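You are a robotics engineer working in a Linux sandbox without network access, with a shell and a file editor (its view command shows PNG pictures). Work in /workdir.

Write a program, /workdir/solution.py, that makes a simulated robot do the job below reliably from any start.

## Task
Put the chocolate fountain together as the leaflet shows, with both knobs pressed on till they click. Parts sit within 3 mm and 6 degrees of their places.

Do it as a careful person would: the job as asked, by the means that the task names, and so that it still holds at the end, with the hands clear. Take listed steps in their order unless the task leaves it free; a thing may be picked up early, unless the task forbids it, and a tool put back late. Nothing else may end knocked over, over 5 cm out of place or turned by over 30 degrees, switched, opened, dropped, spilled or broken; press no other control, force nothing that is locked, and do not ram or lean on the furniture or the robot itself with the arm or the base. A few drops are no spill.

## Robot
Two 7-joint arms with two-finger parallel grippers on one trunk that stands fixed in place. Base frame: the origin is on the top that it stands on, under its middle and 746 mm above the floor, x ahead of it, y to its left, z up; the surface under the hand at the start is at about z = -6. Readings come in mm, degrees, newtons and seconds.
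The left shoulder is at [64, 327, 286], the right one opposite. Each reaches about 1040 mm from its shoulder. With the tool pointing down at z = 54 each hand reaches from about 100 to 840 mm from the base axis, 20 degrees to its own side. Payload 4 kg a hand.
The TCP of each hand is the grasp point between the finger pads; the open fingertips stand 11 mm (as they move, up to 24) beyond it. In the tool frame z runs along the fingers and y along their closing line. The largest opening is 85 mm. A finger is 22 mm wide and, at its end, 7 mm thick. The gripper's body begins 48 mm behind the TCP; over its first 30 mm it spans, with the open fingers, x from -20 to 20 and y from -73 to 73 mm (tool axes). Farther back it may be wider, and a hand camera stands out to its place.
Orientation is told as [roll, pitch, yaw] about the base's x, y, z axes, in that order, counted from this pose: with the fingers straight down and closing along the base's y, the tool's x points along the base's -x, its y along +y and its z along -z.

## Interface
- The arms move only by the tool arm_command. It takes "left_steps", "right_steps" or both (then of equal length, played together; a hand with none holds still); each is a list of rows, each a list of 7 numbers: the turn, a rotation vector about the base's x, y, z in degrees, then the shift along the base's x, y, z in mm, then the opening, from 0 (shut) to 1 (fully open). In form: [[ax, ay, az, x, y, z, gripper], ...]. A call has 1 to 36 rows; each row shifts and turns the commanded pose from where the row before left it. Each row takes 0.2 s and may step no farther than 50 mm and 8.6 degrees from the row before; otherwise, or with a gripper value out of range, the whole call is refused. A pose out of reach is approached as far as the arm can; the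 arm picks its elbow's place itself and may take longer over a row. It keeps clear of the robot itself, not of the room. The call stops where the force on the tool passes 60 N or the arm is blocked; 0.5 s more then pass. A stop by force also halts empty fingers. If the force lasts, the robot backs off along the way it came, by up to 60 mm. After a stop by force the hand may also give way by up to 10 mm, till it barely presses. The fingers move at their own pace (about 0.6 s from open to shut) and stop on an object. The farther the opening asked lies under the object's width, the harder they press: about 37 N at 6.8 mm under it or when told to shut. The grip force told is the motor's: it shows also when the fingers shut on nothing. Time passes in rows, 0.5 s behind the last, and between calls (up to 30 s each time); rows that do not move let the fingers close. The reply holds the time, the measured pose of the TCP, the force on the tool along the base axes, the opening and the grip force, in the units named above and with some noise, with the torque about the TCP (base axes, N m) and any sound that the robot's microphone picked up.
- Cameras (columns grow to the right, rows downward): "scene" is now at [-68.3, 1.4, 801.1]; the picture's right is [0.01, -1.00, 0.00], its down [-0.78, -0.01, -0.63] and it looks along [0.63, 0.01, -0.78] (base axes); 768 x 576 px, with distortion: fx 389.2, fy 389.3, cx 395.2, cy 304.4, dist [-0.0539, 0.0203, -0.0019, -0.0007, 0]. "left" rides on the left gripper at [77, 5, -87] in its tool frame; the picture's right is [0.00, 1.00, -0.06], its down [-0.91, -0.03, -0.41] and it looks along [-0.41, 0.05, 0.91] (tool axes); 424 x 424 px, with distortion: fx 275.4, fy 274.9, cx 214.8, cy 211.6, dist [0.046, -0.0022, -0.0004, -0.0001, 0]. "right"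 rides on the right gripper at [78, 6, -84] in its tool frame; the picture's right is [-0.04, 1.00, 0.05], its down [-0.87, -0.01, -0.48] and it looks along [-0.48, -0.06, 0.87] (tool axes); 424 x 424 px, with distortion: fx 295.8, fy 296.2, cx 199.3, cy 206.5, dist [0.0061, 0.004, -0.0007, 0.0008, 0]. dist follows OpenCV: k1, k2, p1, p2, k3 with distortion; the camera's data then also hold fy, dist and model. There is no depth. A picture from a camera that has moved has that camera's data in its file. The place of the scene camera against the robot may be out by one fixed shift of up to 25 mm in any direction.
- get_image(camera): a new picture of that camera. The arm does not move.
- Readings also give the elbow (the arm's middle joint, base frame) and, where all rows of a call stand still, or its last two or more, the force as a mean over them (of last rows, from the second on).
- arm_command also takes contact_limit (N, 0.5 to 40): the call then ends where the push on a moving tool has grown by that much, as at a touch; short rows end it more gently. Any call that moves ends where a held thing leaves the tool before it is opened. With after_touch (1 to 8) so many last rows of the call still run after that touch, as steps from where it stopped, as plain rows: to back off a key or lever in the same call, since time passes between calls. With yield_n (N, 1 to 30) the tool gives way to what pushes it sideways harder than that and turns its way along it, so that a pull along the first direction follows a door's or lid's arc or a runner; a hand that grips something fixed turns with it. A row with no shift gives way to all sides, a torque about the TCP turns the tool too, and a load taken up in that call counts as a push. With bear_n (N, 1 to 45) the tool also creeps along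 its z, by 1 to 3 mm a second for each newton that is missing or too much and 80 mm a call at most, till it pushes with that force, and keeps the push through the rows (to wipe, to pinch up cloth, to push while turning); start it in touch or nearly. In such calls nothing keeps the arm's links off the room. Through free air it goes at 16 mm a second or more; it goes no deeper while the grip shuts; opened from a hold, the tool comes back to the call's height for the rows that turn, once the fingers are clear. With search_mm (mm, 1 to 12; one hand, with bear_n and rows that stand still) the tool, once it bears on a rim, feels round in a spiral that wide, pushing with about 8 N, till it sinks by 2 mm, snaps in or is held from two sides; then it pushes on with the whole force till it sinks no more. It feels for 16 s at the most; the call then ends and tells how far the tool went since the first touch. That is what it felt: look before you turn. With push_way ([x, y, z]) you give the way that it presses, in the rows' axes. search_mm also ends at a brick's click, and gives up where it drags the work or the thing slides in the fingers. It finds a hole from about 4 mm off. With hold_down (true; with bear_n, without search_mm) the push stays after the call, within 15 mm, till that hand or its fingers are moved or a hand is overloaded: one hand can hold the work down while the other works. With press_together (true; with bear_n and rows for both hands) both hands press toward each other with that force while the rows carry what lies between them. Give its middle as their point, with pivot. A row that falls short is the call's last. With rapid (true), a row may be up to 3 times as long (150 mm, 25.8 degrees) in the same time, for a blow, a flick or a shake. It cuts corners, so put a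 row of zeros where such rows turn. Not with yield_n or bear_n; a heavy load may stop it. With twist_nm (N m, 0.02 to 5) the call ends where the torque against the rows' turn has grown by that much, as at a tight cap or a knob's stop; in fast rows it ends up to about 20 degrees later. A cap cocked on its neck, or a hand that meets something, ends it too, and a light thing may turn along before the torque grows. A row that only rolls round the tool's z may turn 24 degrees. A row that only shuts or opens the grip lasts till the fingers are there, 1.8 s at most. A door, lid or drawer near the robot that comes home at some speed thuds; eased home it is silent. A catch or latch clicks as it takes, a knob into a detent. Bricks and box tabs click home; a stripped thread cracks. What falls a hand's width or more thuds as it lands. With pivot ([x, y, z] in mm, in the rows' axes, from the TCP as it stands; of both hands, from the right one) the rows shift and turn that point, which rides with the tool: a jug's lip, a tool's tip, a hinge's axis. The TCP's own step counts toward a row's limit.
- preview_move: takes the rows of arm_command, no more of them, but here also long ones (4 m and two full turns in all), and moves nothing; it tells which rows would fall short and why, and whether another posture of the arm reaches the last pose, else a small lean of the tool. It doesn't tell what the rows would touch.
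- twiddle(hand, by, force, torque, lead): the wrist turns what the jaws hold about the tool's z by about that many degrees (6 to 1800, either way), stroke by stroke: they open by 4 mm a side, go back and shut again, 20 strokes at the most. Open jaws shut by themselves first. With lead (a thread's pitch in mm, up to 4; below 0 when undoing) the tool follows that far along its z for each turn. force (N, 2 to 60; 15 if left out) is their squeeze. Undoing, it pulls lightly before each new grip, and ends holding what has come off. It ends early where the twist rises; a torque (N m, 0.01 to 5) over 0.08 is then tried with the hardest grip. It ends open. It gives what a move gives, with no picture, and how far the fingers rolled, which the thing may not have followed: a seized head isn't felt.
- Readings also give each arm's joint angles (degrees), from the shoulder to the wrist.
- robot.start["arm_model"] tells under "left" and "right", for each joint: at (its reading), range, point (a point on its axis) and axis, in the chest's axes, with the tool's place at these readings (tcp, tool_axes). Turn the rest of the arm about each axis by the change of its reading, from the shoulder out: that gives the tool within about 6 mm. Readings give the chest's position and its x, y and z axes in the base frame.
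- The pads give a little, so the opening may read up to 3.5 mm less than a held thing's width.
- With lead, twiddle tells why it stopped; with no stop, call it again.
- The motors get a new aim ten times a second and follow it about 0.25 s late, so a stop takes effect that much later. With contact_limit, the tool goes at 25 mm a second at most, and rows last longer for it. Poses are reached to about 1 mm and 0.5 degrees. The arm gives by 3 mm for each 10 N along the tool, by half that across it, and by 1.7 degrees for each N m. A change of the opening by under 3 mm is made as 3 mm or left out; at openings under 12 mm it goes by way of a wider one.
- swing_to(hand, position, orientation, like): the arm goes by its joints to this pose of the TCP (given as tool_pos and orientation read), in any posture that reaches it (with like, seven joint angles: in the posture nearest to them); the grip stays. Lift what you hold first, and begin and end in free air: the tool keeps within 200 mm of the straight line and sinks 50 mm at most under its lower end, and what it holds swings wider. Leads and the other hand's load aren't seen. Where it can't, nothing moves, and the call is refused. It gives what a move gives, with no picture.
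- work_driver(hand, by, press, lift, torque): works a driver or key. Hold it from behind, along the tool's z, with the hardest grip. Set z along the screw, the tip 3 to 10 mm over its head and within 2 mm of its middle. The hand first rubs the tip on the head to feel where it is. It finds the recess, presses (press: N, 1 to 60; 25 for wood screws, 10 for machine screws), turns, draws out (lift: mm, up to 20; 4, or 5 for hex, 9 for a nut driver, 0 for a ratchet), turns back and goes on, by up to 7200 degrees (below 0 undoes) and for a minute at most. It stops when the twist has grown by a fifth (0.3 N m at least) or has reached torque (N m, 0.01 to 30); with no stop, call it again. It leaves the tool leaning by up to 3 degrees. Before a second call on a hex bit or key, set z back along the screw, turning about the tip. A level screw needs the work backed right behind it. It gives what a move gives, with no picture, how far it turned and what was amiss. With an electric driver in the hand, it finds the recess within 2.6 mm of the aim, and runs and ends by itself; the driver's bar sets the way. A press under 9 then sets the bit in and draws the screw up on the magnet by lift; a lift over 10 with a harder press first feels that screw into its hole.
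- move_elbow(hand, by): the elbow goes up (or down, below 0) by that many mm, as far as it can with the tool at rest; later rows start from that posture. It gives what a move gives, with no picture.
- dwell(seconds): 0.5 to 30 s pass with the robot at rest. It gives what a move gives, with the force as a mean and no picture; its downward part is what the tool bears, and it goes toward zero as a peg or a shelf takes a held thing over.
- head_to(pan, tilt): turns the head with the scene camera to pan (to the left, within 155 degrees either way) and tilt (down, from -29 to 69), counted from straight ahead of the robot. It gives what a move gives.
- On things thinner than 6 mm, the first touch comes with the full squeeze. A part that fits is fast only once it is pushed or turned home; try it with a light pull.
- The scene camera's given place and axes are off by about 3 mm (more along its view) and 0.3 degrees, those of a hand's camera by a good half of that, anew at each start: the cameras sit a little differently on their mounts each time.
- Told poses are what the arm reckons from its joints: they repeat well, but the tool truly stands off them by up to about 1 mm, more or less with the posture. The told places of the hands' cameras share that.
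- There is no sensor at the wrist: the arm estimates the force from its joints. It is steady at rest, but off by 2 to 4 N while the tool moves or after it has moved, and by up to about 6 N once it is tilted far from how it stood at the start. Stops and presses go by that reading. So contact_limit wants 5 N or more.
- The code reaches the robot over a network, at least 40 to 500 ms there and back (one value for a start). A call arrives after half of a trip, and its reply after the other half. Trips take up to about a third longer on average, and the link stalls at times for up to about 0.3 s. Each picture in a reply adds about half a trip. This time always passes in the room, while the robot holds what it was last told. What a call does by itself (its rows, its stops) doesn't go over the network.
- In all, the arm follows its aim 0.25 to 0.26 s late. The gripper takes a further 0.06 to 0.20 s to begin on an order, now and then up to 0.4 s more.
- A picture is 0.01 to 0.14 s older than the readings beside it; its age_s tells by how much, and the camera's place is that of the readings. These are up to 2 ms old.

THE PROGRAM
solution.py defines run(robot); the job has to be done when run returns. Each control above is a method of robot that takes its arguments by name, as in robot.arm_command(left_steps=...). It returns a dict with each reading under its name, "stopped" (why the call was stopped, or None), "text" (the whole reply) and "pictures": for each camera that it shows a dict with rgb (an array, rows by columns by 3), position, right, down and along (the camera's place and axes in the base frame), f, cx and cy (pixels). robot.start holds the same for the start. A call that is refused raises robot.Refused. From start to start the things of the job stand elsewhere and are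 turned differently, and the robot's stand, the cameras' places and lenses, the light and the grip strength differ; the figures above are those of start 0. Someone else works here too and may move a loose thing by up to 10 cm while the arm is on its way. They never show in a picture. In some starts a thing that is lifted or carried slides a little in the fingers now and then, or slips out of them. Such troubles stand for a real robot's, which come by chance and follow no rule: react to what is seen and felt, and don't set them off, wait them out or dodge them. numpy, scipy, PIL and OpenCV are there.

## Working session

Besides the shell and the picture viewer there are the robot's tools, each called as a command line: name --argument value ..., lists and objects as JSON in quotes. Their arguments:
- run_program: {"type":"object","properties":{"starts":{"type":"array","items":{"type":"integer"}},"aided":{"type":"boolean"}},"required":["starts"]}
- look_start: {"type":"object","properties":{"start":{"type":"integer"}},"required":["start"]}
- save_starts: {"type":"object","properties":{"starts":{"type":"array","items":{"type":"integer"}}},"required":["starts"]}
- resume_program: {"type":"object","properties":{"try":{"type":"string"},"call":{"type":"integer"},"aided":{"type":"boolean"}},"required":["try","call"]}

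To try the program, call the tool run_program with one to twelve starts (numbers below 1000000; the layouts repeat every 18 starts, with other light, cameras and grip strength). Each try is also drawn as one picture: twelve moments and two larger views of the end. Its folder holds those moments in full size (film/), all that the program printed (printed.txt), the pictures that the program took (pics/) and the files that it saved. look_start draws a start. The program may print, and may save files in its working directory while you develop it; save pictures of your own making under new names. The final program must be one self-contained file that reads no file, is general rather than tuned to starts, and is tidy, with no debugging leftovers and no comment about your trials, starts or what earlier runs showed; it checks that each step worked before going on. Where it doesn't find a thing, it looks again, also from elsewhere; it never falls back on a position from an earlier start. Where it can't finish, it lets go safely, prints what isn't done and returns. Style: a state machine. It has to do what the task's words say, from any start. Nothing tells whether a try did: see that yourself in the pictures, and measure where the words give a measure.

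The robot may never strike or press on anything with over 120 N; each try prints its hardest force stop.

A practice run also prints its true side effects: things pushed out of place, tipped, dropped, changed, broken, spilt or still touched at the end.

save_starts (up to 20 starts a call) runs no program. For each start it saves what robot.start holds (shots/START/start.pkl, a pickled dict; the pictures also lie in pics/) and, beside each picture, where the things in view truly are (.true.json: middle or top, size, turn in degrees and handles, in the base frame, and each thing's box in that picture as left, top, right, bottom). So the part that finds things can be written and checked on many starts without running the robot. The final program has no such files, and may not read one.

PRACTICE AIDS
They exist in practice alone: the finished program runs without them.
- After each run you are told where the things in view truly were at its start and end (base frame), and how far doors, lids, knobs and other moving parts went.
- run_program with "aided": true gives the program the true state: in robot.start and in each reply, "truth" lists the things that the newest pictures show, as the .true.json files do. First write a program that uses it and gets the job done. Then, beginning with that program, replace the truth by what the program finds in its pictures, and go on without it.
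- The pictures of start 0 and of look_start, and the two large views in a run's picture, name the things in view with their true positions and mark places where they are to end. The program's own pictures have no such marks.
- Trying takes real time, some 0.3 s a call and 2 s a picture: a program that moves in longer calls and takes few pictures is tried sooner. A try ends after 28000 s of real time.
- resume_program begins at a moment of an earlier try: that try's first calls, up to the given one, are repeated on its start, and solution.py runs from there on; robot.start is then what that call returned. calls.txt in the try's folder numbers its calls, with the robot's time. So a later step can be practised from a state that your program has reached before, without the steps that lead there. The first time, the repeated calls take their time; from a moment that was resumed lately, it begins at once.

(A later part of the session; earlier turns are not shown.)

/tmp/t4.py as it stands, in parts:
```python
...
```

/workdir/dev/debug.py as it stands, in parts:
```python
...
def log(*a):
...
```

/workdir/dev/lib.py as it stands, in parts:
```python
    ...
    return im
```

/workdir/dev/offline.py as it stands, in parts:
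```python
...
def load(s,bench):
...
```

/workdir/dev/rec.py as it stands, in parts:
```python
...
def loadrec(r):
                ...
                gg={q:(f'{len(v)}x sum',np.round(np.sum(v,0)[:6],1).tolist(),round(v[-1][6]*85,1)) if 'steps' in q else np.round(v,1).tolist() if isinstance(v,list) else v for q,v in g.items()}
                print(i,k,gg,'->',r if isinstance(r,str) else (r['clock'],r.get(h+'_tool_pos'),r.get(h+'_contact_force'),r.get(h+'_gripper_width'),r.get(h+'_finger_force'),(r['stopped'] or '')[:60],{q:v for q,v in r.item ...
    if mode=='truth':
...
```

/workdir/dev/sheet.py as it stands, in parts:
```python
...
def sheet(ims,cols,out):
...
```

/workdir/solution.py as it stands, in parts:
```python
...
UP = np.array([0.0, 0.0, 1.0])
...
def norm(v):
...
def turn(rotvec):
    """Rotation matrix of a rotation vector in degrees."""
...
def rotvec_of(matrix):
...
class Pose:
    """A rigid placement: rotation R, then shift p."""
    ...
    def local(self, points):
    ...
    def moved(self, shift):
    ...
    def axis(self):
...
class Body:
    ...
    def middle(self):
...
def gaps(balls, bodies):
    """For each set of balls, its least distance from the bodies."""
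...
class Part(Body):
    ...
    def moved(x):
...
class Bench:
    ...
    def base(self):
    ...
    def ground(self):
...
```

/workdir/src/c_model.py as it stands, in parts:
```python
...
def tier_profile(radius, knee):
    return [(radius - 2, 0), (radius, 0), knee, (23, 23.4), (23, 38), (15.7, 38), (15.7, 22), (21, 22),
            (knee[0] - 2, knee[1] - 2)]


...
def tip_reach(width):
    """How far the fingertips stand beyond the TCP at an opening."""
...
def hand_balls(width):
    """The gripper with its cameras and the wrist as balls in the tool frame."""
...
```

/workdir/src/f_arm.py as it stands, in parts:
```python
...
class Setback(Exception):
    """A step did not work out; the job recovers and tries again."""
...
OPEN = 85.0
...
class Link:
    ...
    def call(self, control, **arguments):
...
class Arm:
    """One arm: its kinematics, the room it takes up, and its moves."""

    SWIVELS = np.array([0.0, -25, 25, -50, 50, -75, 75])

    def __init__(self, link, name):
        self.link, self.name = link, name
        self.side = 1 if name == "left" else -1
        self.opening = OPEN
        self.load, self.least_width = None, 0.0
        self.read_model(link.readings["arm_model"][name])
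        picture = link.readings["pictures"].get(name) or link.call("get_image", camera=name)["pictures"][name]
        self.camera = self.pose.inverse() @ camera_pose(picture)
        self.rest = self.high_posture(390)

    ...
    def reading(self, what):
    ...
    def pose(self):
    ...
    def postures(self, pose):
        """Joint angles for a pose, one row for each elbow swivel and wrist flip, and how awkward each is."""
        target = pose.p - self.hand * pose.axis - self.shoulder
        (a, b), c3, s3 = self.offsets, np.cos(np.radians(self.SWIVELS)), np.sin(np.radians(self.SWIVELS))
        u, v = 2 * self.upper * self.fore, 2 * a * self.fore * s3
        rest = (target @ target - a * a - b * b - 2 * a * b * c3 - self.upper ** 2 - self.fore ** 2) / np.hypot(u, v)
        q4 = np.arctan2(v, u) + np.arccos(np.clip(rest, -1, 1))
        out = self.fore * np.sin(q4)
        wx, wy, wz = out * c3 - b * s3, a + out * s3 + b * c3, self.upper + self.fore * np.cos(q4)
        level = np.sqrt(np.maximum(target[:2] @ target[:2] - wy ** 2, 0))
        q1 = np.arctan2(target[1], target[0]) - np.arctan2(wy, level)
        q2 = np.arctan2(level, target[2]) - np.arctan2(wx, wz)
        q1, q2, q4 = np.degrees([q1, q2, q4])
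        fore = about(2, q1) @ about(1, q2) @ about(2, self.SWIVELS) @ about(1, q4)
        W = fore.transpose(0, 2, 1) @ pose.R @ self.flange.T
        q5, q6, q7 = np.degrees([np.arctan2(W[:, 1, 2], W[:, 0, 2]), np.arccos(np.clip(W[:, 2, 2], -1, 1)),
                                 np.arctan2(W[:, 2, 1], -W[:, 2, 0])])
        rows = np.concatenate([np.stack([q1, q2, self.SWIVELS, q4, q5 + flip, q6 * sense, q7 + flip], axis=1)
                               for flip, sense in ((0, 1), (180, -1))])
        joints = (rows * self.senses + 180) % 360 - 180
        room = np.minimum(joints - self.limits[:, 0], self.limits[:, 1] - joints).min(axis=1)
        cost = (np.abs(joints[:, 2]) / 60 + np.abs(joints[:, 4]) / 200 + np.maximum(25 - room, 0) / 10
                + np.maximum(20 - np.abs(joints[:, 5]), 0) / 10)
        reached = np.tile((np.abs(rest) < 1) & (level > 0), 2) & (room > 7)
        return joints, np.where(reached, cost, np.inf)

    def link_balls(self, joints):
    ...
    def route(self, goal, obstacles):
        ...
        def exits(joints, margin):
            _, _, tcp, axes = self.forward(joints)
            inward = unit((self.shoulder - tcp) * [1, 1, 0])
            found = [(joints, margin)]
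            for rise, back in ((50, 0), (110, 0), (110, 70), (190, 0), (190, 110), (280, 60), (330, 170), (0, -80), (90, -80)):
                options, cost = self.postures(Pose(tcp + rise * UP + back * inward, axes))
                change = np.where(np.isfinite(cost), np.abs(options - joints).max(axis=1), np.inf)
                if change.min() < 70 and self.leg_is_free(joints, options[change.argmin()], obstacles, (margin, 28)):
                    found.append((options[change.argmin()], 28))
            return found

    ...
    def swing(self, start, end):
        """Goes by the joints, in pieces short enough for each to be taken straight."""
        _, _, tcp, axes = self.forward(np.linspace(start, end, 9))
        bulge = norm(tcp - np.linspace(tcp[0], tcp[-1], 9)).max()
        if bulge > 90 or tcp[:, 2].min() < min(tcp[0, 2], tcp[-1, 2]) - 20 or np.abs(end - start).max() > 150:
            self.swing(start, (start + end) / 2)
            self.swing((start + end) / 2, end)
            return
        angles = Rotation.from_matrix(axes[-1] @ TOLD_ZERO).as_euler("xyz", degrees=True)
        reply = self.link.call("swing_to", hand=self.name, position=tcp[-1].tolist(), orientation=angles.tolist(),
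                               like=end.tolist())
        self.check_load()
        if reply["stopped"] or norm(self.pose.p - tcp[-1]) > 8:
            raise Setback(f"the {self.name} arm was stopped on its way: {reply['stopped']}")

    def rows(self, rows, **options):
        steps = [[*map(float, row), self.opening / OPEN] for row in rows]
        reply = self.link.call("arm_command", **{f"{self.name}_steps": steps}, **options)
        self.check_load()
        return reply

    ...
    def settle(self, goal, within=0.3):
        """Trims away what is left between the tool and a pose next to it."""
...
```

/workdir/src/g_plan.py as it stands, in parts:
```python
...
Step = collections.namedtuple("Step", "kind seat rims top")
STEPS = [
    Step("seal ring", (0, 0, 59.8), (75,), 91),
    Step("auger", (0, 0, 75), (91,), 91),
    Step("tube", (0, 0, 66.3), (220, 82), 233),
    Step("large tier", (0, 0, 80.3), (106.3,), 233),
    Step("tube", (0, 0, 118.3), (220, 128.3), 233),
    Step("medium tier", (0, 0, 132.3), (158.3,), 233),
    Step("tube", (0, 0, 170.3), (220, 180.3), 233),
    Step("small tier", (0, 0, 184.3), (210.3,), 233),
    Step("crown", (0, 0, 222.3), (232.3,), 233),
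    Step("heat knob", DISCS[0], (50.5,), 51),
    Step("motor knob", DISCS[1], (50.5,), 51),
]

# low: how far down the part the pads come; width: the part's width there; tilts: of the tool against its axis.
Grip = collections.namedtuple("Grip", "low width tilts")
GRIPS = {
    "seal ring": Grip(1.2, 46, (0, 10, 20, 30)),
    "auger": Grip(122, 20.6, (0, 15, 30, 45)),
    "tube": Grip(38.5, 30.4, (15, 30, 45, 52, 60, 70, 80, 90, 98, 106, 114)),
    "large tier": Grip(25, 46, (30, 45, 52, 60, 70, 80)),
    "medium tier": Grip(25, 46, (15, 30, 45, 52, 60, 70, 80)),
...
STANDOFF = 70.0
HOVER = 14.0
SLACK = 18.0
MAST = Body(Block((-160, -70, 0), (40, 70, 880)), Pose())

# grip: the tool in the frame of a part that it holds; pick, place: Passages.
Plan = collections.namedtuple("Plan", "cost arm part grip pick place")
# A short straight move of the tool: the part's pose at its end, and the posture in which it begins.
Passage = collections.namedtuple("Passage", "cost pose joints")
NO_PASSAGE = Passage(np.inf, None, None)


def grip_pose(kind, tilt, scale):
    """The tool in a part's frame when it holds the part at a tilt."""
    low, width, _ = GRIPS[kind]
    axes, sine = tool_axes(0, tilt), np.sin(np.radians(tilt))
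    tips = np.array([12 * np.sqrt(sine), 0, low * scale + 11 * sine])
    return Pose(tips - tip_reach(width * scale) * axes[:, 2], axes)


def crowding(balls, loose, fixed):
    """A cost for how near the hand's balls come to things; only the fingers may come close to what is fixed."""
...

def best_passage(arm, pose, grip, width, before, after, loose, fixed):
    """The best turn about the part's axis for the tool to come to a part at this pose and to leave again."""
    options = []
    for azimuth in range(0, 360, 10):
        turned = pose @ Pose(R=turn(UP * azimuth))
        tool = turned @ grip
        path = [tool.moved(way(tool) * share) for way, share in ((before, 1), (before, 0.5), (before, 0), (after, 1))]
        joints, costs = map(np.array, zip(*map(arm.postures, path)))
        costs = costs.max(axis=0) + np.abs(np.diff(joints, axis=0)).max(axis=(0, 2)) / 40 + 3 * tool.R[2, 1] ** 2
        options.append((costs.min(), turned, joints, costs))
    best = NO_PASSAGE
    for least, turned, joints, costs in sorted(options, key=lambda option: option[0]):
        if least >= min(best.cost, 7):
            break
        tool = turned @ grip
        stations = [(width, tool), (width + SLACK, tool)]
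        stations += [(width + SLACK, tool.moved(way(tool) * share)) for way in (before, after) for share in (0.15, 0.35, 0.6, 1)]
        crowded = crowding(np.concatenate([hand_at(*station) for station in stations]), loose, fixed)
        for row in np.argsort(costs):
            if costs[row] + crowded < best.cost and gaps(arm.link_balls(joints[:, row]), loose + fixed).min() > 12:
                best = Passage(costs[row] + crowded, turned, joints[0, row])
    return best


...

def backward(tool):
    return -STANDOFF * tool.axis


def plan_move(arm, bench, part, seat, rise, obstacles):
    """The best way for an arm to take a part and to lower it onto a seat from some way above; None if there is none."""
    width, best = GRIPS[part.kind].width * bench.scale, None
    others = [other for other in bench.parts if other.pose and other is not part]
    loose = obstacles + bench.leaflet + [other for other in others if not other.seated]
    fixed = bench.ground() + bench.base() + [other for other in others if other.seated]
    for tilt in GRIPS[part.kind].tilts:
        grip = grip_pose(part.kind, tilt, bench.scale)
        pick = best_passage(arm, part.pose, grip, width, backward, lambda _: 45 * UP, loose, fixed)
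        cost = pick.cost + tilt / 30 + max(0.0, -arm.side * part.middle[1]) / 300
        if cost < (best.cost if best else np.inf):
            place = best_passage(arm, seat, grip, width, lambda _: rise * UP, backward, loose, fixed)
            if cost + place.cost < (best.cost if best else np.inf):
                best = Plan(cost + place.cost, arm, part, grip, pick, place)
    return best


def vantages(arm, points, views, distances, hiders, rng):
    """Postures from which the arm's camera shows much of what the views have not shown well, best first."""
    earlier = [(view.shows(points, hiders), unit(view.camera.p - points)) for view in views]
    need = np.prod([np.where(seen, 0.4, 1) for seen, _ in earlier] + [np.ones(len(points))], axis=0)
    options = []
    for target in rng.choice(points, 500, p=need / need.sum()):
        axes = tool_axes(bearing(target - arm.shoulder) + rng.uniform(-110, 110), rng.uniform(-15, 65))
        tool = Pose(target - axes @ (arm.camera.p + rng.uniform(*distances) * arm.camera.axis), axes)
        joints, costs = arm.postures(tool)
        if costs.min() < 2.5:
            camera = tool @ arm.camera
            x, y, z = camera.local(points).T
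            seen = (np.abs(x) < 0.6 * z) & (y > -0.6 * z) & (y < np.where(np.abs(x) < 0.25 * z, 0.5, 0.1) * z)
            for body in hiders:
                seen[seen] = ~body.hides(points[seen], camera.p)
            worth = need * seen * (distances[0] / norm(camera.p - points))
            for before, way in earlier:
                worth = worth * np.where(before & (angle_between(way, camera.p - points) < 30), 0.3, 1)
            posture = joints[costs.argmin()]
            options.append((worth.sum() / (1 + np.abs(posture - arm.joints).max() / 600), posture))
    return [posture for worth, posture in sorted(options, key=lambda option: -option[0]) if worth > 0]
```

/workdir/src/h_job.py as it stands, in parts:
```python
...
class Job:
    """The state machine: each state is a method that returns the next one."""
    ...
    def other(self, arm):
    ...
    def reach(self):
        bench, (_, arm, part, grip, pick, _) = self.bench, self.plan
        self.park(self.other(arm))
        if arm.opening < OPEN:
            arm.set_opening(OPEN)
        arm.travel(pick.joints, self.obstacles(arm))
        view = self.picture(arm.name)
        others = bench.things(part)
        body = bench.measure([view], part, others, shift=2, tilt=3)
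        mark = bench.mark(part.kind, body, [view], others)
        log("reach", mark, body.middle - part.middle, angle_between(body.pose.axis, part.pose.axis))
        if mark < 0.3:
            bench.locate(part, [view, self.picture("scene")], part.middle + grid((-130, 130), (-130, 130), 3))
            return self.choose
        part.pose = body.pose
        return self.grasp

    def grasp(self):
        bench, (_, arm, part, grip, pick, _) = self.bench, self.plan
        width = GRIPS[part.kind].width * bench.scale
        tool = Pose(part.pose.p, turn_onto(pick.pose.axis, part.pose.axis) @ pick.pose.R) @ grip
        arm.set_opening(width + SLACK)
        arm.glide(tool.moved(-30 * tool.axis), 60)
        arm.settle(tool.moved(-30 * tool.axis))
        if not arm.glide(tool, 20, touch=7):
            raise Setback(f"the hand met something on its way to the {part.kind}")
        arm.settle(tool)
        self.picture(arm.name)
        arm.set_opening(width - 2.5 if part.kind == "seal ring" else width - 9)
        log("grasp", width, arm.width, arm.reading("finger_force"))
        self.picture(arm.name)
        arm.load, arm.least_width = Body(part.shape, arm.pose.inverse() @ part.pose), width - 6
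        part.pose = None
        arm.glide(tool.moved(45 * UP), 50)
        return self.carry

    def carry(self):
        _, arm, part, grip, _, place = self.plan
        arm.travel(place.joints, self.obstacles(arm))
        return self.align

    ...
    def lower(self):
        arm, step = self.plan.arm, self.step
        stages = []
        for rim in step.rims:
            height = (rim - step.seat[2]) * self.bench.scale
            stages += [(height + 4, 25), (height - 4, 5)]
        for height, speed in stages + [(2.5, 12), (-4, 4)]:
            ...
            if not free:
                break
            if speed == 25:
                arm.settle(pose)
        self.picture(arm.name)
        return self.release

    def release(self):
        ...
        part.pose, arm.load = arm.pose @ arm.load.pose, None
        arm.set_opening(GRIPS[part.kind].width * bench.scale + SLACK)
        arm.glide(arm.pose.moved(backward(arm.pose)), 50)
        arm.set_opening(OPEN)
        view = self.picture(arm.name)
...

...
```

View /workdir/pics/a.png

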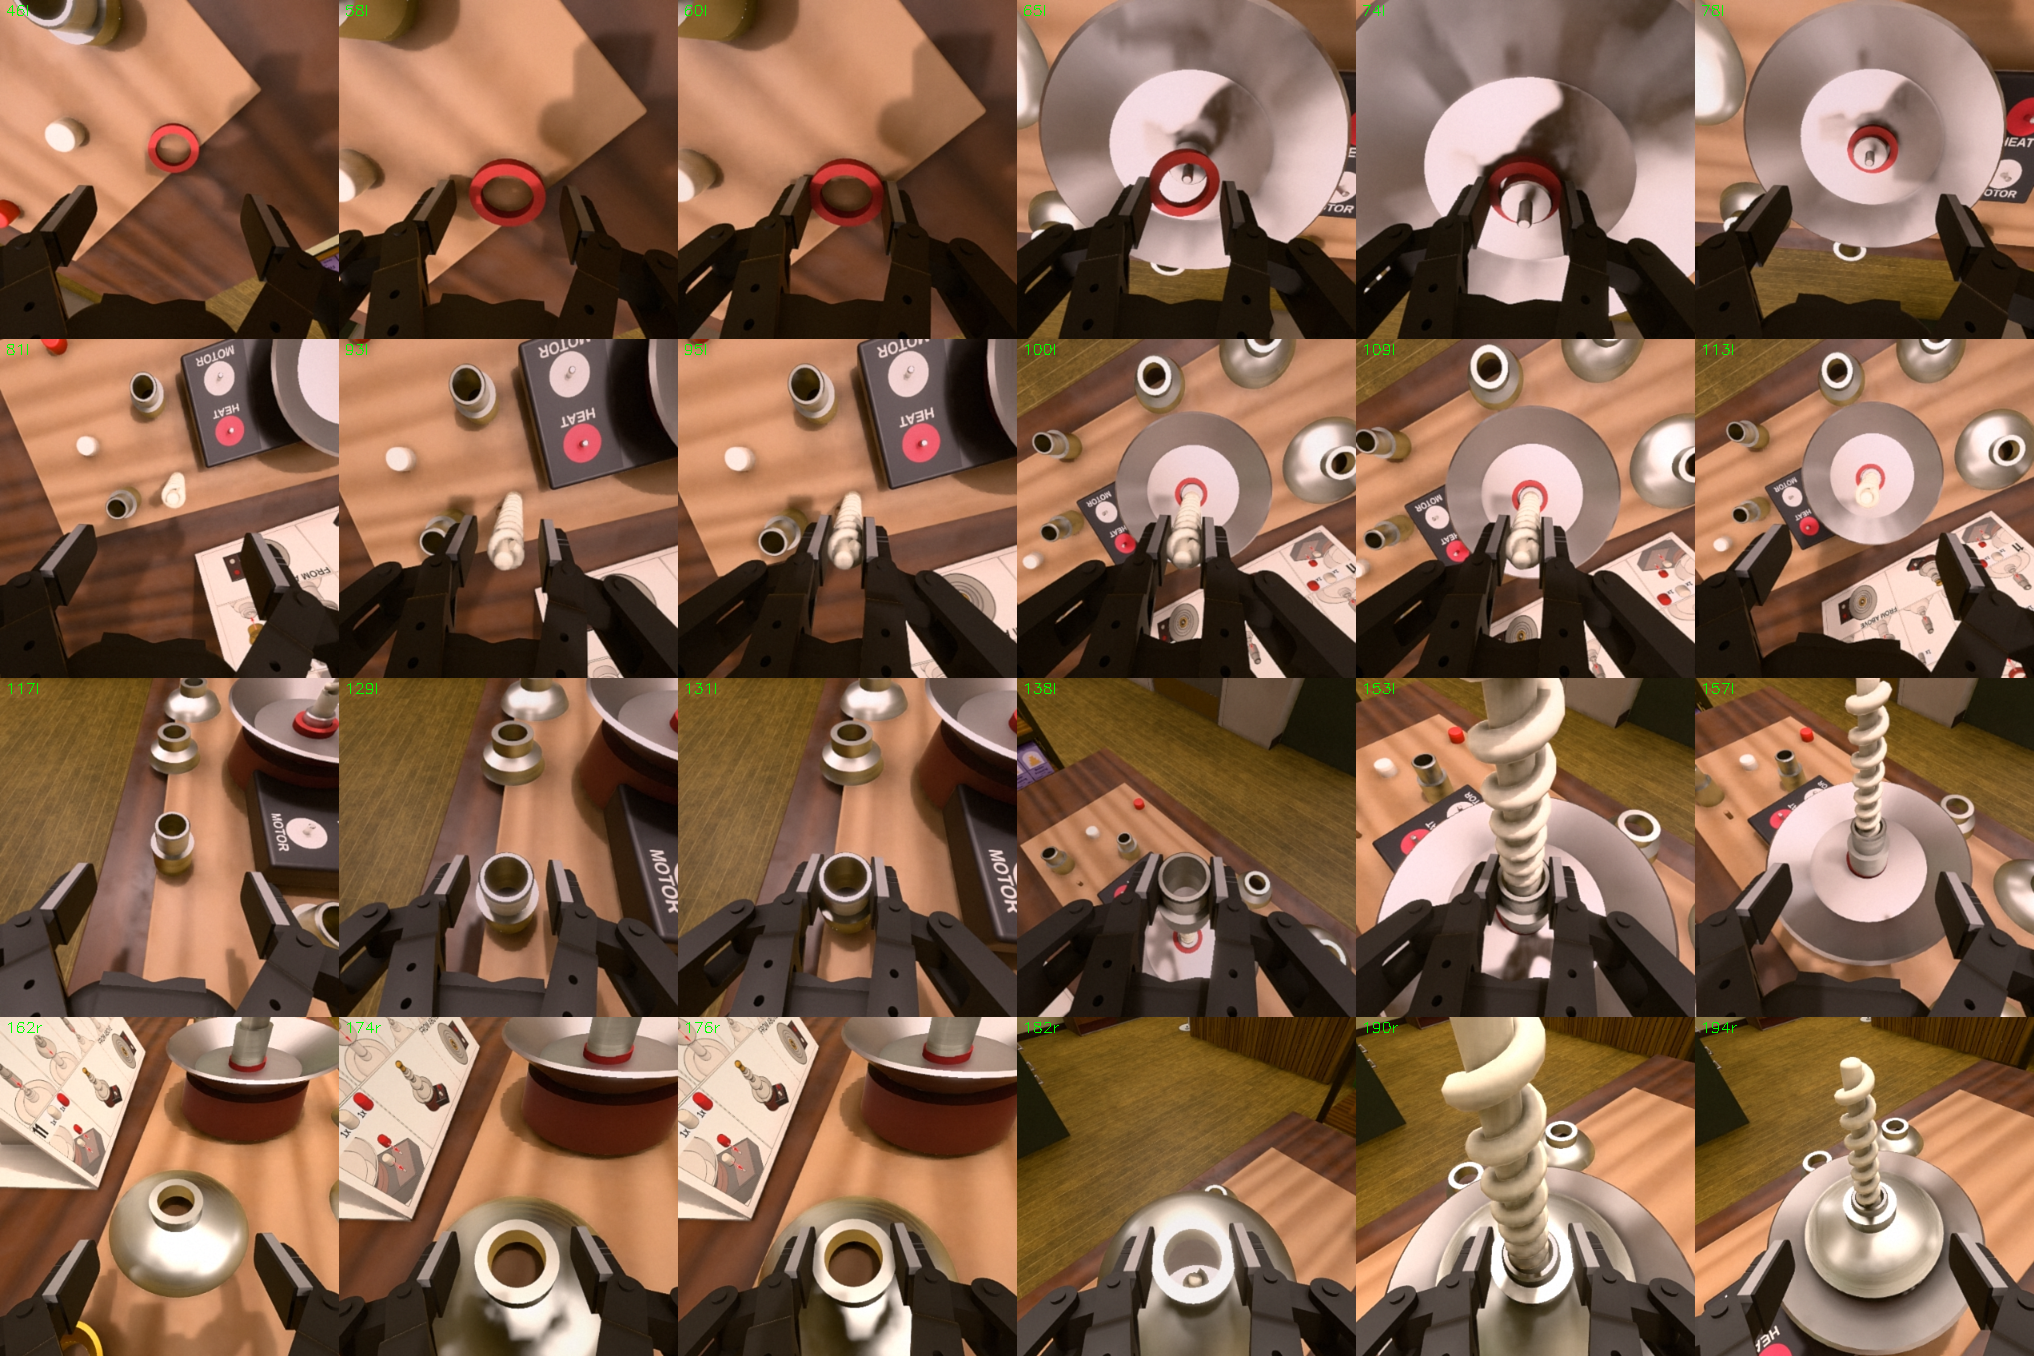

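```bash
cd /workdir; sed -i "s/r\['clock'\]/r.get('clock')/" dev/rec.py; python3 dev/rec.py 010_start9 calls 43-44; cat > /tmp/t1.py <<'E'
exec(open('/workdir/dev/lib.py').read())
from rec import loadrec
start,R=loadrec('010_start4')
last={};cmd={}
for i,(k,g,r) in enumerate(R,1):
    if k=='get_image' or k=='head_to': continue
    h=g.get('hand') or ('left' if 'left_steps' in g else 'right'); p=np.array(r[h+'_tool_pos'])
    if k=='swing_to': cmd[h]=np.array(g['position']); st=np.zeros(3); n=0
    else: st=np.sum(g[h+'_steps'],0)[3:6]; cmd[h]=cmd.get(h,p-st)+st; n=len(g[h+'_steps'])
    if 44<i<78 or 136<i<152: print(i,k[:5],n,'step',st,'moved',p-last[h],'err vs cmd',p-cmd[h],r[h+'_orientation'],r['clock'])
    last[h]=p
E
python3 /tmp/t1.py
```

```text
43 swing_to {'hand': 'right', 'position': [255.4, -528.4, 284.2], 'orientation': [-8.4, 24.6, -123.0], 'like': [-64.2, 11.6, -0.6, 103.9, -16.2, 85.1, 126.8]} -> (113.7, [255.6, -527.9, 284.2], [3.0, 0.7, -1.6], 85.2, 0.0, '', {})
44 swing_to {'hand': 'right', 'position': [156.8, -433.4, 277.9], 'orientation': [-0.0, 46.0, -152.3], 'like': [-116.2, -0.1, 0.0, 132.9, -25.1, 87.4, 154.4]} -> it found no way there; nothing moved
45 swing 0 step [0. 0. 0.] moved [ 151.5  -52.8 -288.2] err vs cmd [-0.28  0.12 -0.37] [0.0, -0.1, 40.0] 152.0
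47 arm_c 2 step [0. 0. 0.] moved [-0.2  0.1  0. ] err vs cmd [-0.48  0.22 -0.37] [0.0, -0.1, 40.0] 153.7
48 arm_c 4 step [  0.76  -0.17 -39.59] moved [  1.    0.2 -40. ] err vs cmd [-0.24  0.59 -0.78] [0.0, 0.0, 40.0] 155.1
49 arm_c 1 step [-0.24 -0.37  0.41] moved [ 0.  -1.5  1.4] err vs cmd [ 0.01 -0.53  0.21] [0.0, -0.1, 40.0] 155.9
50 arm_c 1 step [-0.24  1.13 -0.99] moved [ 0.2  1.8 -1.6] err vs cmd [ 0.45  0.14 -0.41] [0.0, -0.1, 40.0] 156.8
51 arm_c 1 step [-0.44 -0.67  0.61] moved [-0.9 -1.1  0.9] err vs cmd [-0.   -0.29 -0.12] [0.0, -0.1, 40.0] 157.6
52 arm_c 1 step [ 0.46  0.43 -0.29] moved [ 1.   0.9 -0.7] err vs cmd [ 0.54  0.19 -0.54] [-0.1, 0.6, 40.0] 158.4
53 arm_c 8 step [ -0.54  -0.47 -29.59] moved [ -1.6  -0.9 -29.4] err vs cmd [-0.52 -0.24 -0.35] [0.0, -0.1, 40.0] 160.7
54 arm_c 1 step [ 1.06  0.43 -0.19] moved [1.1 0.  0. ] err vs cmd [-0.47 -0.67 -0.16] [-0.1, -0.1, 40.0] 161.6
55 arm_c 1 step [-0.04  0.43 -0.19] moved [ 0.9  1.4 -0.1] err vs cmd [ 0.47  0.31 -0.08] [-0.1, -0.1, 40.0] 162.4
56 arm_c 1 step [-0.94 -0.97 -0.09] moved [-1.3 -1.4 -0.3] err vs cmd [ 0.12 -0.12 -0.29] [0.3, 0.3, 40.0] 163.3
57 arm_c 1 step [0.36 0.43 0.21] moved [-0.3 -0.1 -0.1] err vs cmd [-0.54 -0.64 -0.6 ] [0.0, -0.1, 40.0] 164.1
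59 arm_c 2 step [0. 0. 0.] moved [0.1 0.  0. ] err vs cmd [-0.44 -0.64 -0.6 ] [0.0, -0.1, 40.0] 165.8
61 arm_c 5 step [ 0.56  0.53 45.31] moved [ 1.4  1.  46. ] err vs cmd [ 0.4  -0.17  0.08] [-0.1, -0.1, 40.0] 167.6
62 swing 0 step [0. 0. 0.] moved [ 0.4  1.3 50.5] err vs cmd [0.12 0.45 0.43] [-0.1, -0.1, 40.0] 169.1
63 swing 0 step [0. 0. 0.] moved [  36.3 -413.2   57.6] err vs cmd [-0.03 -0.43 -0.66] [0.0, -0.1, -0.1] 171.8
64 swing 0 step [0. 0. 0.] moved [  0.2   0.6 -49.8] err vs cmd [ 0.17  0.17 -0.46] [-0.1, 0.0, 0.0] 173.2
66 arm_c 6 step [ -0.54  -1.47 -26.38] moved [ -0.9  -1.5 -26.4] err vs cmd [-0.19  0.15 -0.48] [0.4, 1.0, 0.0] 175.3
67 arm_c 1 step [0.36 0.03 0.02] moved [0.1 0.  0.5] err vs cmd [-0.46  0.12  0.01] [-0.1, 0.9, 0.0] 176.2
68 arm_c 1 step [ 0.26  0.03 -0.48] moved [ 1.1  0.2 -1. ] err vs cmd [ 0.38  0.29 -0.51] [-0.1, 1.4, 0.0] 177.2
69 arm_c 1 step [-0.84 -0.17  0.52] moved [-1.5  0.2  0.8] err vs cmd [-0.28  0.66 -0.23] [0.4, 0.9, 0.0] 178.0
70 arm_c 1 step [ 0.66 -0.37 -0.28] moved [ 1.  -1.3 -0.9] err vs cmd [ 0.06 -0.26 -0.84] [-0.1, 1.4, 0.0] 179.0
71 arm_c 8 step [-0.34  0.93 -7.38] moved [ 0.2  1.1 -6.6] err vs cmd [ 0.59 -0.09 -0.06] [-0.1, 0.9, 0.0] 181.3
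72 arm_c 4 step [-0.54 -0.17 -9.39] moved [-0.7 -0.4 -8.6] err vs cmd [ 0.43 -0.32  0.73] [0.2, 1.0, 0.0] 182.7
73 arm_c 10 step [ 0.16  0.23 -7.29] moved [ 0.5 -0.2 -0.1] err vs cmd [ 0.77 -0.75  7.92] [0.3, 1.0, 0.0] 184.7
75 arm_c 2 step [0. 0. 0.] moved [-0.4  1.  -0.5] err vs cmd [0.37 0.25 7.42] [0.3, 1.0, 0.0] 186.2
76 arm_c 7 step [ 1.22 -0.37 69.99] moved [ 1.1 -1.2 69.6] err vs cmd [ 0.25 -0.58  7.03] [0.2, 1.0, 0.0] 188.4
77 arm_c 2 step [0. 0. 0.] moved [-0.1 -0.1 -0.1] err vs cmd [ 0.15 -0.68  6.93] [0.2, 1.0, 0.0] 189.9
137 swing 0 step [0. 0. 0.] moved [  91.   -63.4 -190.6] err vs cmd [ 0.33 -0.62 -0.52] [-0.2, 60.0, -140.0] 287.5
139 arm_c 5 step [  0.37   1.13 -23.42] moved [  0.1   1.  -23.9] err vs cmd [ 0.06 -0.75 -1.  ] [0.4, 59.7, -139.4] 289.6
140 arm_c 1 step [0.27 0.13 0.48] moved [-0.3  0.4  1.5] err vs cmd [-0.51 -0.48  0.02] [1.3, 59.3, -139.2] 290.5
141 arm_c 1 step [ 0.57 -0.27 -1.02] moved [ 1.  -0.1 -1.5] err vs cmd [-0.08 -0.32 -0.46] [1.0, 59.8, -138.6] 291.3
142 arm_c 1 step [-0.43 -0.17  0.48] moved [0.  0.1 1.3] err vs cmd [ 0.35 -0.05  0.36] [1.1, 59.8, -139.0] 292.2
143 arm_c 1 step [-0.43 -0.27 -0.82] moved [-0.6 -0.2 -1.3] err vs cmd [ 0.17  0.02 -0.12] [0.4, 59.4, -139.6] 293.0
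144 arm_c 8 step [ 0.17 -0.07 -7.52] moved [ 0.1 -0.3 -7. ] err vs cmd [ 0.1  -0.22  0.4 ] [1.1, 59.8, -139.0] 295.3
145 arm_c 26 step [   0.07    0.23 -129.68] moved [   0.1    0.3 -130.8] err vs cmd [ 0.13 -0.15 -0.72] [0.3, 59.5, -139.7] 301.2
146 arm_c 1 step [-0.03 -0.07  1.12] moved [-0.2 -0.2  1.3] err vs cmd [-0.04 -0.28 -0.55] [1.0, 59.8, -138.5] 302.0
147 arm_c 1 step [ 0.17  0.13 -0.18] moved [ 0.2 -0.3 -0.2] err vs cmd [-0.01 -0.72 -0.57] [0.9, 59.8, -139.1] 303.0
148 arm_c 1 step [-0.03  0.43  0.02] moved [0.  0.1 0. ] err vs cmd [ 0.02 -1.05 -0.59] [1.1, 59.0, -139.0] 303.9
149 arm_c 1 step [-0.03  0.33  0.02] moved [0.1 1.2 0.1] err vs cmd [ 0.15 -0.18 -0.51] [0.9, 59.8, -139.1] 304.7
150 arm_c 9 step [-0.13 -0.87 -8.08] moved [ 0.2 -0.9 -8.3] err vs cmd [ 0.47 -0.22 -0.74] [0.9, 59.8, -139.1] 307.1
151 arm_c 4 step [-0.33  0.03 -8.88] moved [-0.5 -0.1 -8.6] err vs cmd [ 0.3  -0.35 -0.45] [0.9, 59.8, -139.1] 308.6
```

```bash
cd /workdir; cat > /tmp/t1.py <<'E'
exec(open('/workdir/dev/lib.py').read())
from rec import loadrec
start,R=loadrec('010_start4'); ims=[]
for i,(x,y,r) in {65:(210,225,70),74:(210,245,70),78:(222,188,50),109:(215,195,35),117:(385,50,39),162:(310,45,40),157:(220,225,45),153:(205,280,70)}.items():
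    p=list(R[i-1][2]['pictures'].values())[0]; im=cv2.imdecode(p['rgb'],1)[:,:,::-1]
    ims.append(cv2.resize(im[y-r:y+r,x-r:x+r],(480,480),interpolation=cv2.INTER_CUBIC))
sheet(ims,4,'pics/a.png')
for i in (46,60,61,64,66,71,72,73,75,76,78):
    print(i,[(t['centre'],t['corners'],t['top_z']) for t in R[i-1][2]['truth'] if t['name']=='seal ring'])
print([t for t in R[77][2]['truth'] if 'base' in t['name']])
E
python3 /tmp/t1.py
```

```text
46 [([553.0, 387.0, 12.0], [[542.0, 406.0, 15.0], [535.0, 375.0, 9.0], [560.0, 367.0, 9.0], [572.0, 397.0, 15.0]], 15.0)]
60 [([553.0, 387.0, 12.0], [[542.0, 406.0, 15.0], [535.0, 375.0, 15.0], [560.0, 367.0, 9.0], [573.0, 397.0, 9.0]], 15.0)]
61 [([553.0, 386.0, 50.0], [[554.0, 408.0, 50.0], [531.0, 385.0, 49.0], [556.0, 365.0, 51.0], [575.0, 383.0, 52.0]], 59.0)]
64 [([589.0, -25.0, 108.0], [[603.0, -9.0, 107.0], [572.0, -12.0, 105.0], [578.0, -44.0, 109.0], [604.0, -41.0, 111.0]], 117.0)]
66 [([588.0, -26.0, 85.0], [[583.0, -4.0, 84.0], [568.0, -33.0, 85.0], [598.0, -46.0, 85.0], [607.0, -15.0, 84.0]], 92.0)]
71 [([590.0, -26.0, 77.0], [[591.0, -4.0, 77.0], [570.0, -18.0, 76.0], [585.0, -47.0, 76.0], [611.0, -30.0, 77.0]], 84.0)]
72 [([589.0, -25.0, 72.0], [[592.0, -4.0, 74.0], [569.0, -18.0, 69.0], [583.0, -46.0, 75.0], [611.0, -30.0, 69.0]], 76.0)]
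73 [([590.0, -26.0, 72.0], [[593.0, -4.0, 74.0], [568.0, -24.0, 70.0], [583.0, -46.0, 75.0], [611.0, -31.0, 75.0]], 76.0)]
75 [([590.0, -29.0, 74.0], [[594.0, -5.0, 77.0], [574.0, -13.0, 77.0], [583.0, -54.0, 77.0], [609.0, -34.0, 77.0]], 78.0)]
76 [([591.0, -22.0, 72.0], [[593.0, -1.0, 69.0], [570.0, -21.0, 69.0], [585.0, -43.0, 75.0], [612.0, -27.0, 75.0]], 75.0)]
78 [([591.0, -22.0, 72.0], [[593.0, -1.0, 69.0], [570.0, -21.0, 69.0], [585.0, -43.0, 75.0], [612.0, -27.0, 75.0]], 75.0)]
[{'name': 'chocolate fountain base', 'centre': [591.0, 13.0, 55.0], 'size': [280.0, 200.0, 92.0], 'yaw': 89.0, 'tilt': 0, 'foot_top_z': [9.0, 100.0]}]
```

View /workdir/pics/a.png

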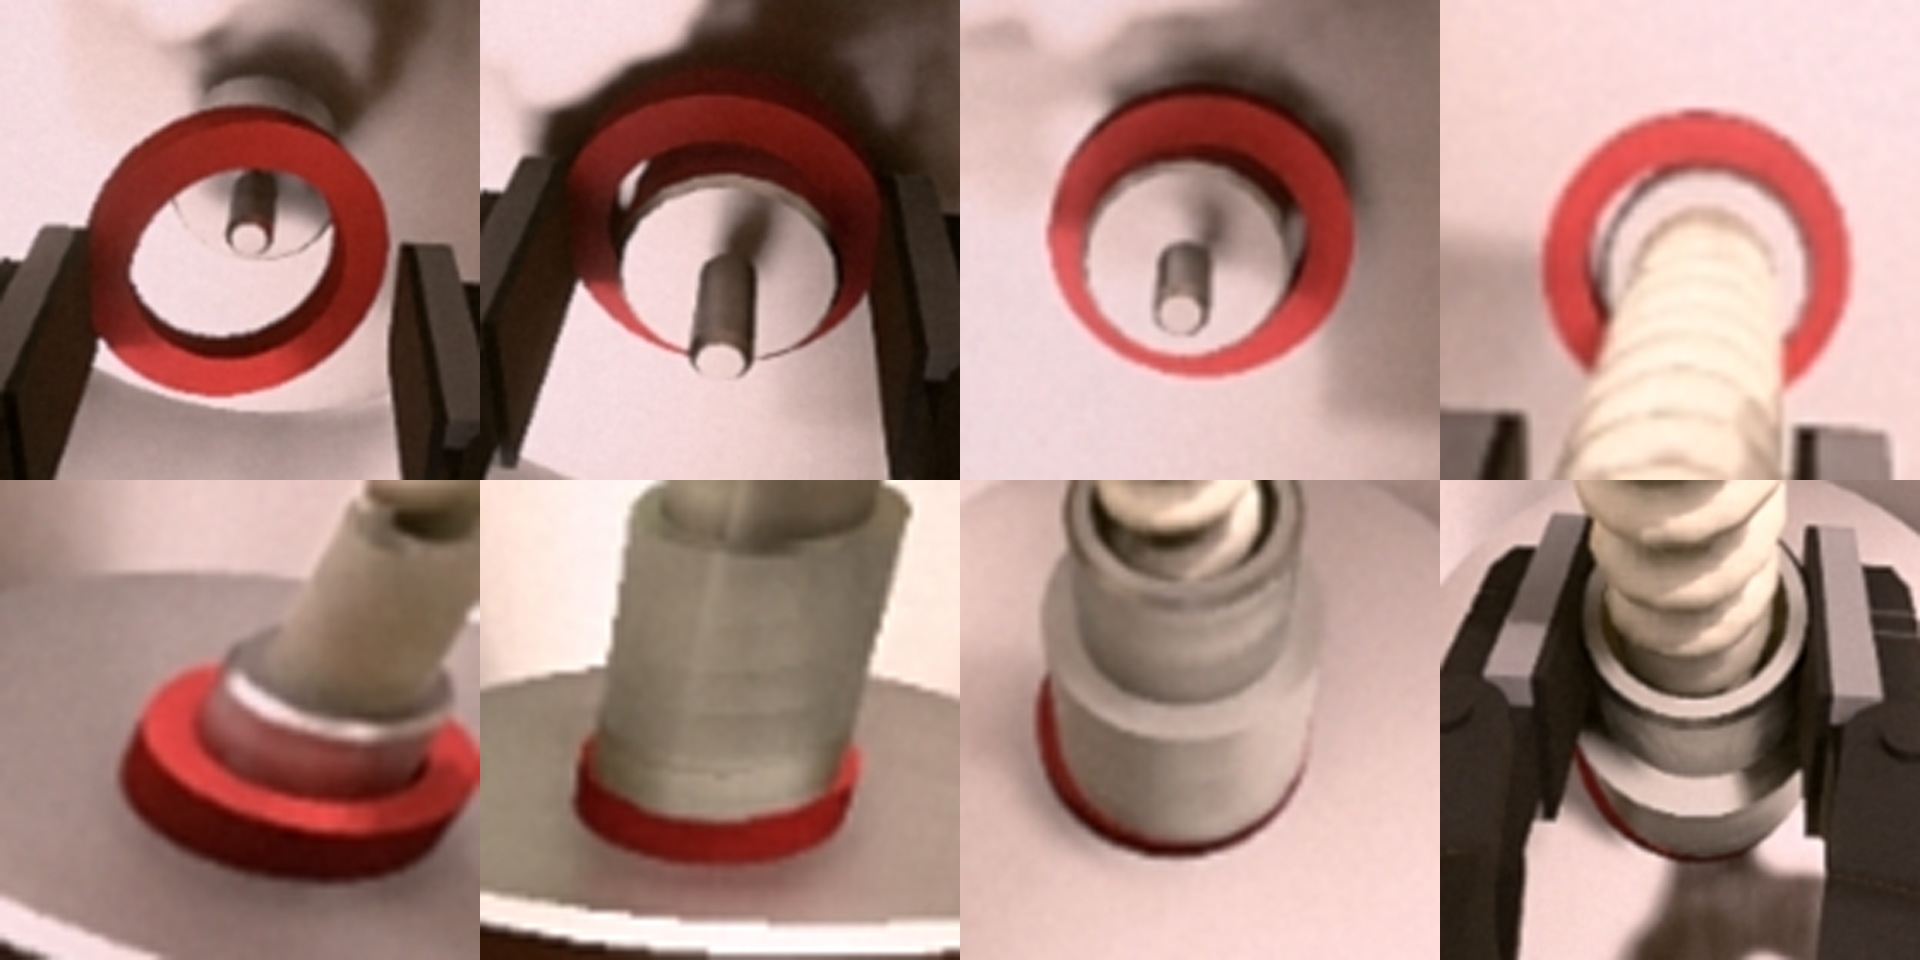

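```bash
cd /workdir; python3 - <<'E'
p='src/f_arm.py'; s=open(p).read()
a=s.index('    def rows(')
s=s[:a]+'''    def rows(self, steps, openings=None, **options):
        """Runs rows of turn and shift, and keeps track of the commanded pose."""
        openings = [self.opening] * len(steps) if openings is None else openings
        rows = [[*map(float, step), float(opening) / OPEN] for step, opening in zip(steps, openings)]
        reply = self.link.call("arm_command", **{f"{self.name}_steps": rows}, **options)
        total, self.opening = np.sum(steps, axis=0), openings[-1]
        if reply["stopped"]:
            total = total * np.clip((self.pose.p - self.aim.p) @ total[3:] / max(total[3:] @ total[3:], 1e-9), 0, 1)
        self.aim = Pose(self.aim.p + total[3:], turn(total[:3]) @ self.aim.R)
        if norm(self.aim.p - self.pose.p) > 20:
            self.aim = self.pose
        self.check_load()
        return reply

    def glide(self, goal, speed=100.0, touch=None):
        """Goes straight to a pose; tells whether it got there without being stopped."""
        step = np.r_[rotvec_of(goal.R @ self.aim.R.T), goal.p - self.aim.p]
        count = int(np.clip(np.ceil(max(norm(step[:3]) / 4, norm(step[3:]) / (0.2 * speed))), 1, 36))
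        return not self.rows([step / count] * count, **({"contact_limit": touch} if touch else {}))["stopped"]

    def set_opening(self, width, count=1):
        widths = np.linspace(self.opening, np.clip(width, 0, OPEN), count + 1)[1:]
        self.rows([np.zeros(6)] * (count + 1), [*widths, widths[-1]])

    def check_load(self):
        if self.load and self.width < self.least_width:
            self.load = None
            raise Setback(f"the part has left the {self.name} hand")


'''
s=s.replace('''        self.check_load()
        if reply["stopped"] or norm(self.pose.p - tcp[-1]) > 8:
''','''        arrived = not reply["stopped"] and norm(self.pose.p - tcp[-1]) < 8
        self.aim = Pose(tcp[-1], axes[-1]) if arrived else self.pose
        self.check_load()
        if not arrived:
''')
s=s.replace('''        self.opening = OPEN
''','''        self.aim, self.opening = self.pose, OPEN
''')
s=s.replace('''                + np.maximum(20 - np.abs(joints[:, 5]), 0) / 10)''','''                + np.maximum(20 - np.abs(joints[:, 5]), 0) / 10 + np.maximum(np.abs(joints[:, 0]) - 80, 0) / 5
                + np.maximum(np.abs(joints[:, 3]) - 120, 0) / 5)''')
s=s.replace('''            for rise, back in ((50, 0), (110, 0), (110, 70), (190, 0), (190, 110), (280, 60), (330, 170), (0, -80), (90, -80)):''','''            for rise, back in self.EXITS:''')
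s=s.replace('''    SWIVELS = np.array([0.0, -25, 25, -50, 50, -75, 75])
''','''    SWIVELS = np.array([0.0, -25, 25, -50, 50, -75, 75])
    EXITS = [(25, 0), (55, 0), (110, 0), (110, 70), (170, 0), (190, 110), (225, 0), (280, 60), (330, 170), (0, -80), (90, -80)]
''')
open(p,'w').write(s)

p='src/g_plan.py'; s=open(p).read()
a=s.index('STEPS = ['); b=s.index('# low: how far')
s=s[:a]+'''STEPS = [
    Step("seal ring", (0, 0, 60), (76,), 92),
    Step("auger", (0, 0, 76), (92,), 92),
    Step("tube", (0, 0, 67), (223, 84), 234),
    Step("large tier", (0, 0, 83), (109,), 234),
    Step("tube", (0, 0, 121), (223, 129), 234),
    Step("medium tier", (0, 0, 137), (163,), 234),
    Step("tube", (0, 0, 175), (223, 183), 234),
    Step("small tier", (0, 0, 191), (217,), 237),
    Step("crown", (0, 0, 229), (237,), 237),
    Step("heat knob", (-30, 140, 41), (51,), 51),
    Step("motor knob", (30, 140, 41), (51,), 51),
]

'''+s[b:]
a=s.index('# grip: the tool in the frame'); b=s.index('def grip_pose(')
s=s[:a]+'''Plan = collections.namedtuple("Plan", "cost arm part grip pick place")


'''+s[b:]
a=s.index('def best_passage('); b=s.index('def vantages(')
s=s[:a]+'''def backward(tool):
    return -STANDOFF * tool.axis


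class Passage:
    """A way for the tool to come straight to a part's pose and to leave it again."""

    def __init__(self, arm, pose, path, postures, awkwardness, scene):
        self.arm, self.pose, self.path, self.postures, self.scene = arm, pose, path, postures, scene
        self.awkwardness = awkwardness

    @functools.cached_property
    def cost(self):
        width, loose, fixed = self.scene
        if gaps(self.arm.link_balls(self.postures), loose + fixed).min() < 12:
            return np.inf
        first, _, tool, last = self.path
        stations = [(hand_balls(round(width + SLACK)), tool.moved((end.p - tool.p) * share))
                    for end in (first, last) for share in (0, 0.15, 0.35, 0.6, 1)]
        balls = [np.c_[pose(local[:, :3]), local[:, 3]] for local, pose in [(hand_balls(round(width)), tool), *stations]]
        return self.awkwardness + crowding(np.concatenate(balls), loose, fixed)


def passages(arm, pose, grip, before, after, scene):
    """The passages within the arm's reach, all round the part's axis."""
    found = []
    for azimuth in range(0, 360, 10):
        turned = pose @ Pose(R=turn(UP * azimuth))
        tool = turned @ grip
        path = [tool.moved(shift) for shift in (before(tool), before(tool) / 2, 0, after(tool))]
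        joints, costs = map(np.array, zip(*map(arm.postures, path)))
        costs = costs.max(axis=0) + np.abs(np.diff(joints, axis=0)).max(axis=(0, 2)) / 40 + 3 * tool.R[2, 1] ** 2
        for rows in np.split(np.arange(len(costs)), 2):
            row = rows[costs[rows].argmin()]
            if costs[row] < 7:
                found.append(Passage(arm, turned, path, joints[:, row], costs[row], scene))
    return found


def plan_move(arm, bench, part, seat, rise, obstacles):
    """The best way for an arm to take a part and to lower it onto a seat from some way above; None if there is none."""
    others = [other for other in bench.parts if other.pose and other is not part]
    scene = (GRIPS[part.kind].width * bench.scale,
             obstacles + bench.leaflet + [other for other in others if not other.seated],
             bench.ground() + bench.base() + [other for other in others if other.seated])
    best = Plan(np.inf, *[None] * 5)
    for tilt in GRIPS[part.kind].tilts:
        grip = grip_pose(part.kind, tilt, bench.scale)
        picks = passages(arm, part.pose, grip, backward, lambda _: LIFT * UP, scene)
        places = picks and passages(arm, seat, grip, lambda _: rise * UP, backward, scene)
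        if not places:
            continue
        lifted, hovering = np.array([p.postures[-1] for p in picks]), np.array([p.postures[0] for p in places])
        effort = (np.abs(lifted[:, None] - hovering) @ CARRY_COSTS + np.abs(lifted - arm.rest)[:, 4:5] / 200
                  + tilt / 30 + max(0.0, -arm.side * part.middle[1]) / 300)
        bounds = effort + np.add.outer([p.awkwardness for p in picks], [p.awkwardness for p in places])
        for i, j in zip(*np.unravel_index(np.argsort(bounds, axis=None), bounds.shape)):
            if bounds[i, j] >= best.cost:
                break
            if effort[i, j] + picks[i].cost + places[j].cost < best.cost:
                best = Plan(effort[i, j] + picks[i].cost + places[j].cost, arm, part, grip, picks[i], places[j])
    return best if best.arm else None


'''+s[b:]
s=s.replace('''SLACK = 18.0
''','''SLACK = 18.0
LIFT = 45.0
CARRY_COSTS = 1 / np.array([300, 300, 200, 300, 60, 100, 150])
''')
open(p,'w').write(s)

p='src/c_model.py'; s=open(p).read()
s=s.replace("(15.7, 22), (21, 22)","(15.7, 20), (21, 20)")
open(p,'w').write(s)

p='src/h_job.py'; s=open(p).read()
s=s.replace("pick.joints","pick.postures[0]").replace("place.joints","place.postures[0]")
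s=s.replace('''        arm.settle(tool.moved(-30 * tool.axis))
''','').replace('''        arm.settle(tool)
''','').replace('''            if speed == 25:
                arm.settle(pose)
''','')
s=s.replace('''        arm.set_opening(width - 2.5 if part.kind == "seal ring" else width - 9)
''','''        if part.kind == "seal ring":
            arm.set_opening(width - self.variant[0], self.variant[1])
        else:
            arm.set_opening(width - 9)
''')
s=s.replace('''        arm.set_opening(GRIPS[part.kind].width * bench.scale + SLACK)
        arm.glide(arm.pose.moved(backward(arm.pose)), 50)
''','''        if "knob" in part.kind:
            for force in (12, 22, 33, 45):
                r = arm.rows([np.zeros(6)] * 8, bear_n=force)
                log("press", force, arm.pose.p - self.seat.p, arm.reading("contact_force"), r["text"][-300:])
                if "click" in r["text"]:
                    break
        if part.kind == "seal ring":
            widths = np.linspace(arm.opening, OPEN, 7)
            steps = [np.r_[0, 0, 0, -d * arm.aim.axis] for d in np.diff(tip_reach(widths))]
            arm.rows([np.r_[0, 0, 0, 0, 0, 1.5], *steps], [widths[0], *widths[1:]])
        else:
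            arm.set_opening(GRIPS[part.kind].width * bench.scale + SLACK)
        arm.glide(arm.aim.moved(backward(arm.aim)), 50)
''')
open(p,'w').write(s)
E
cat > dev/exp.py <<'E'

_oi=Job.__init__
def _ni(self,robot):
    _oi(self,robot)
    k=int(abs(robot.start['left_tool_pos'][0])*10)%6
    self.variant=[(2.5,6),(4.5,1),(4.5,7),(7,1),(7,8),(10,8)][k]; log('variant',self.variant)
    self.todo=[STEPS[0],STEPS[9]]
Job.__init__=_ni
E
cat src/*.py dev/debug.py dev/exp.py > solution.py; (timeout 560 python3 /tmp/t4.py 0 1 > /tmp/o1 2>&1 &  timeout 560 python3 /tmp/t4.py 14 16  > /tmp/o2 2>&1; wait); cat /tmp/o1 /tmp/o2; python3 - <<'E'
import pickle
print([(s,int(abs(pickle.load(open(f'/workdir/shots/{s}/start.pkl','rb'))['left_tool_pos'][0])*10)%6) for s in range(18)])
E
```

```text
0 18s sea l20 0.4/0.4 | aug l0 0.2/0.3 | tub l60 0.4/0.6 | lar r60 0.7/0.5 | tub l45 0.3/0.6 | med r45 0.3/0.6 | tub l90 0.3/0.9 | sma r0 0.1/0.3 | cro r0 0.2/0.5 | hea r0 0.5/0.2 | mot l0 0.2/0.3
1 16s sea l0 0.1/0.2 | aug r0 0.2/0.3 | tub l60 0.4/0.6 | lar r52 0.7/1.2 | tub r60 0.4/0.5 | med r45 0.3/0.6 | tub r98 0.1/0.9 | sma r0 0.1/0.3 | cro r0 0.2/0.3 | hea l0 0.1/0.2 | mot l0 0.2/0.2
14 16s sea r30 0.7/0.4 | aug l0 0.2/0.3 | tub r60 0.4/0.5 | lar r60 0.8/0.9 | tub l45 0.3/0.6 | med r45 0.6/0.6 | tub l15 0.1/0.2 | sma r0 0.2/0.3 | cro r0 0.4/0.3 | hea l20 0.2/0.3 | mot l0 0.1/0.2
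16 15s sea l0 0.1/0.4 | aug r0 0.2/0.3 | tub l52 0.3/0.9 | lar r52 0.3/0.8 | tub l45 0.3/0.5 | med r45 0.3/0.6 | tub l106 0.5/1.5 | sma r15 0.1/0.2 | cro r0 0.1/0.6 | hea r10 0.8/0.3 | mot l0 0.2/0.2
[(0, 0), (1, 2), (2, 5), (3, 4), (4, 5), (5, 4), (6, 3), (7, 2), (8, 4), (9, 1), (10, 5), (11, 2), (12, 2), (13, 0), (14, 4), (15, 3), (16, 0), (17, 1)]
```

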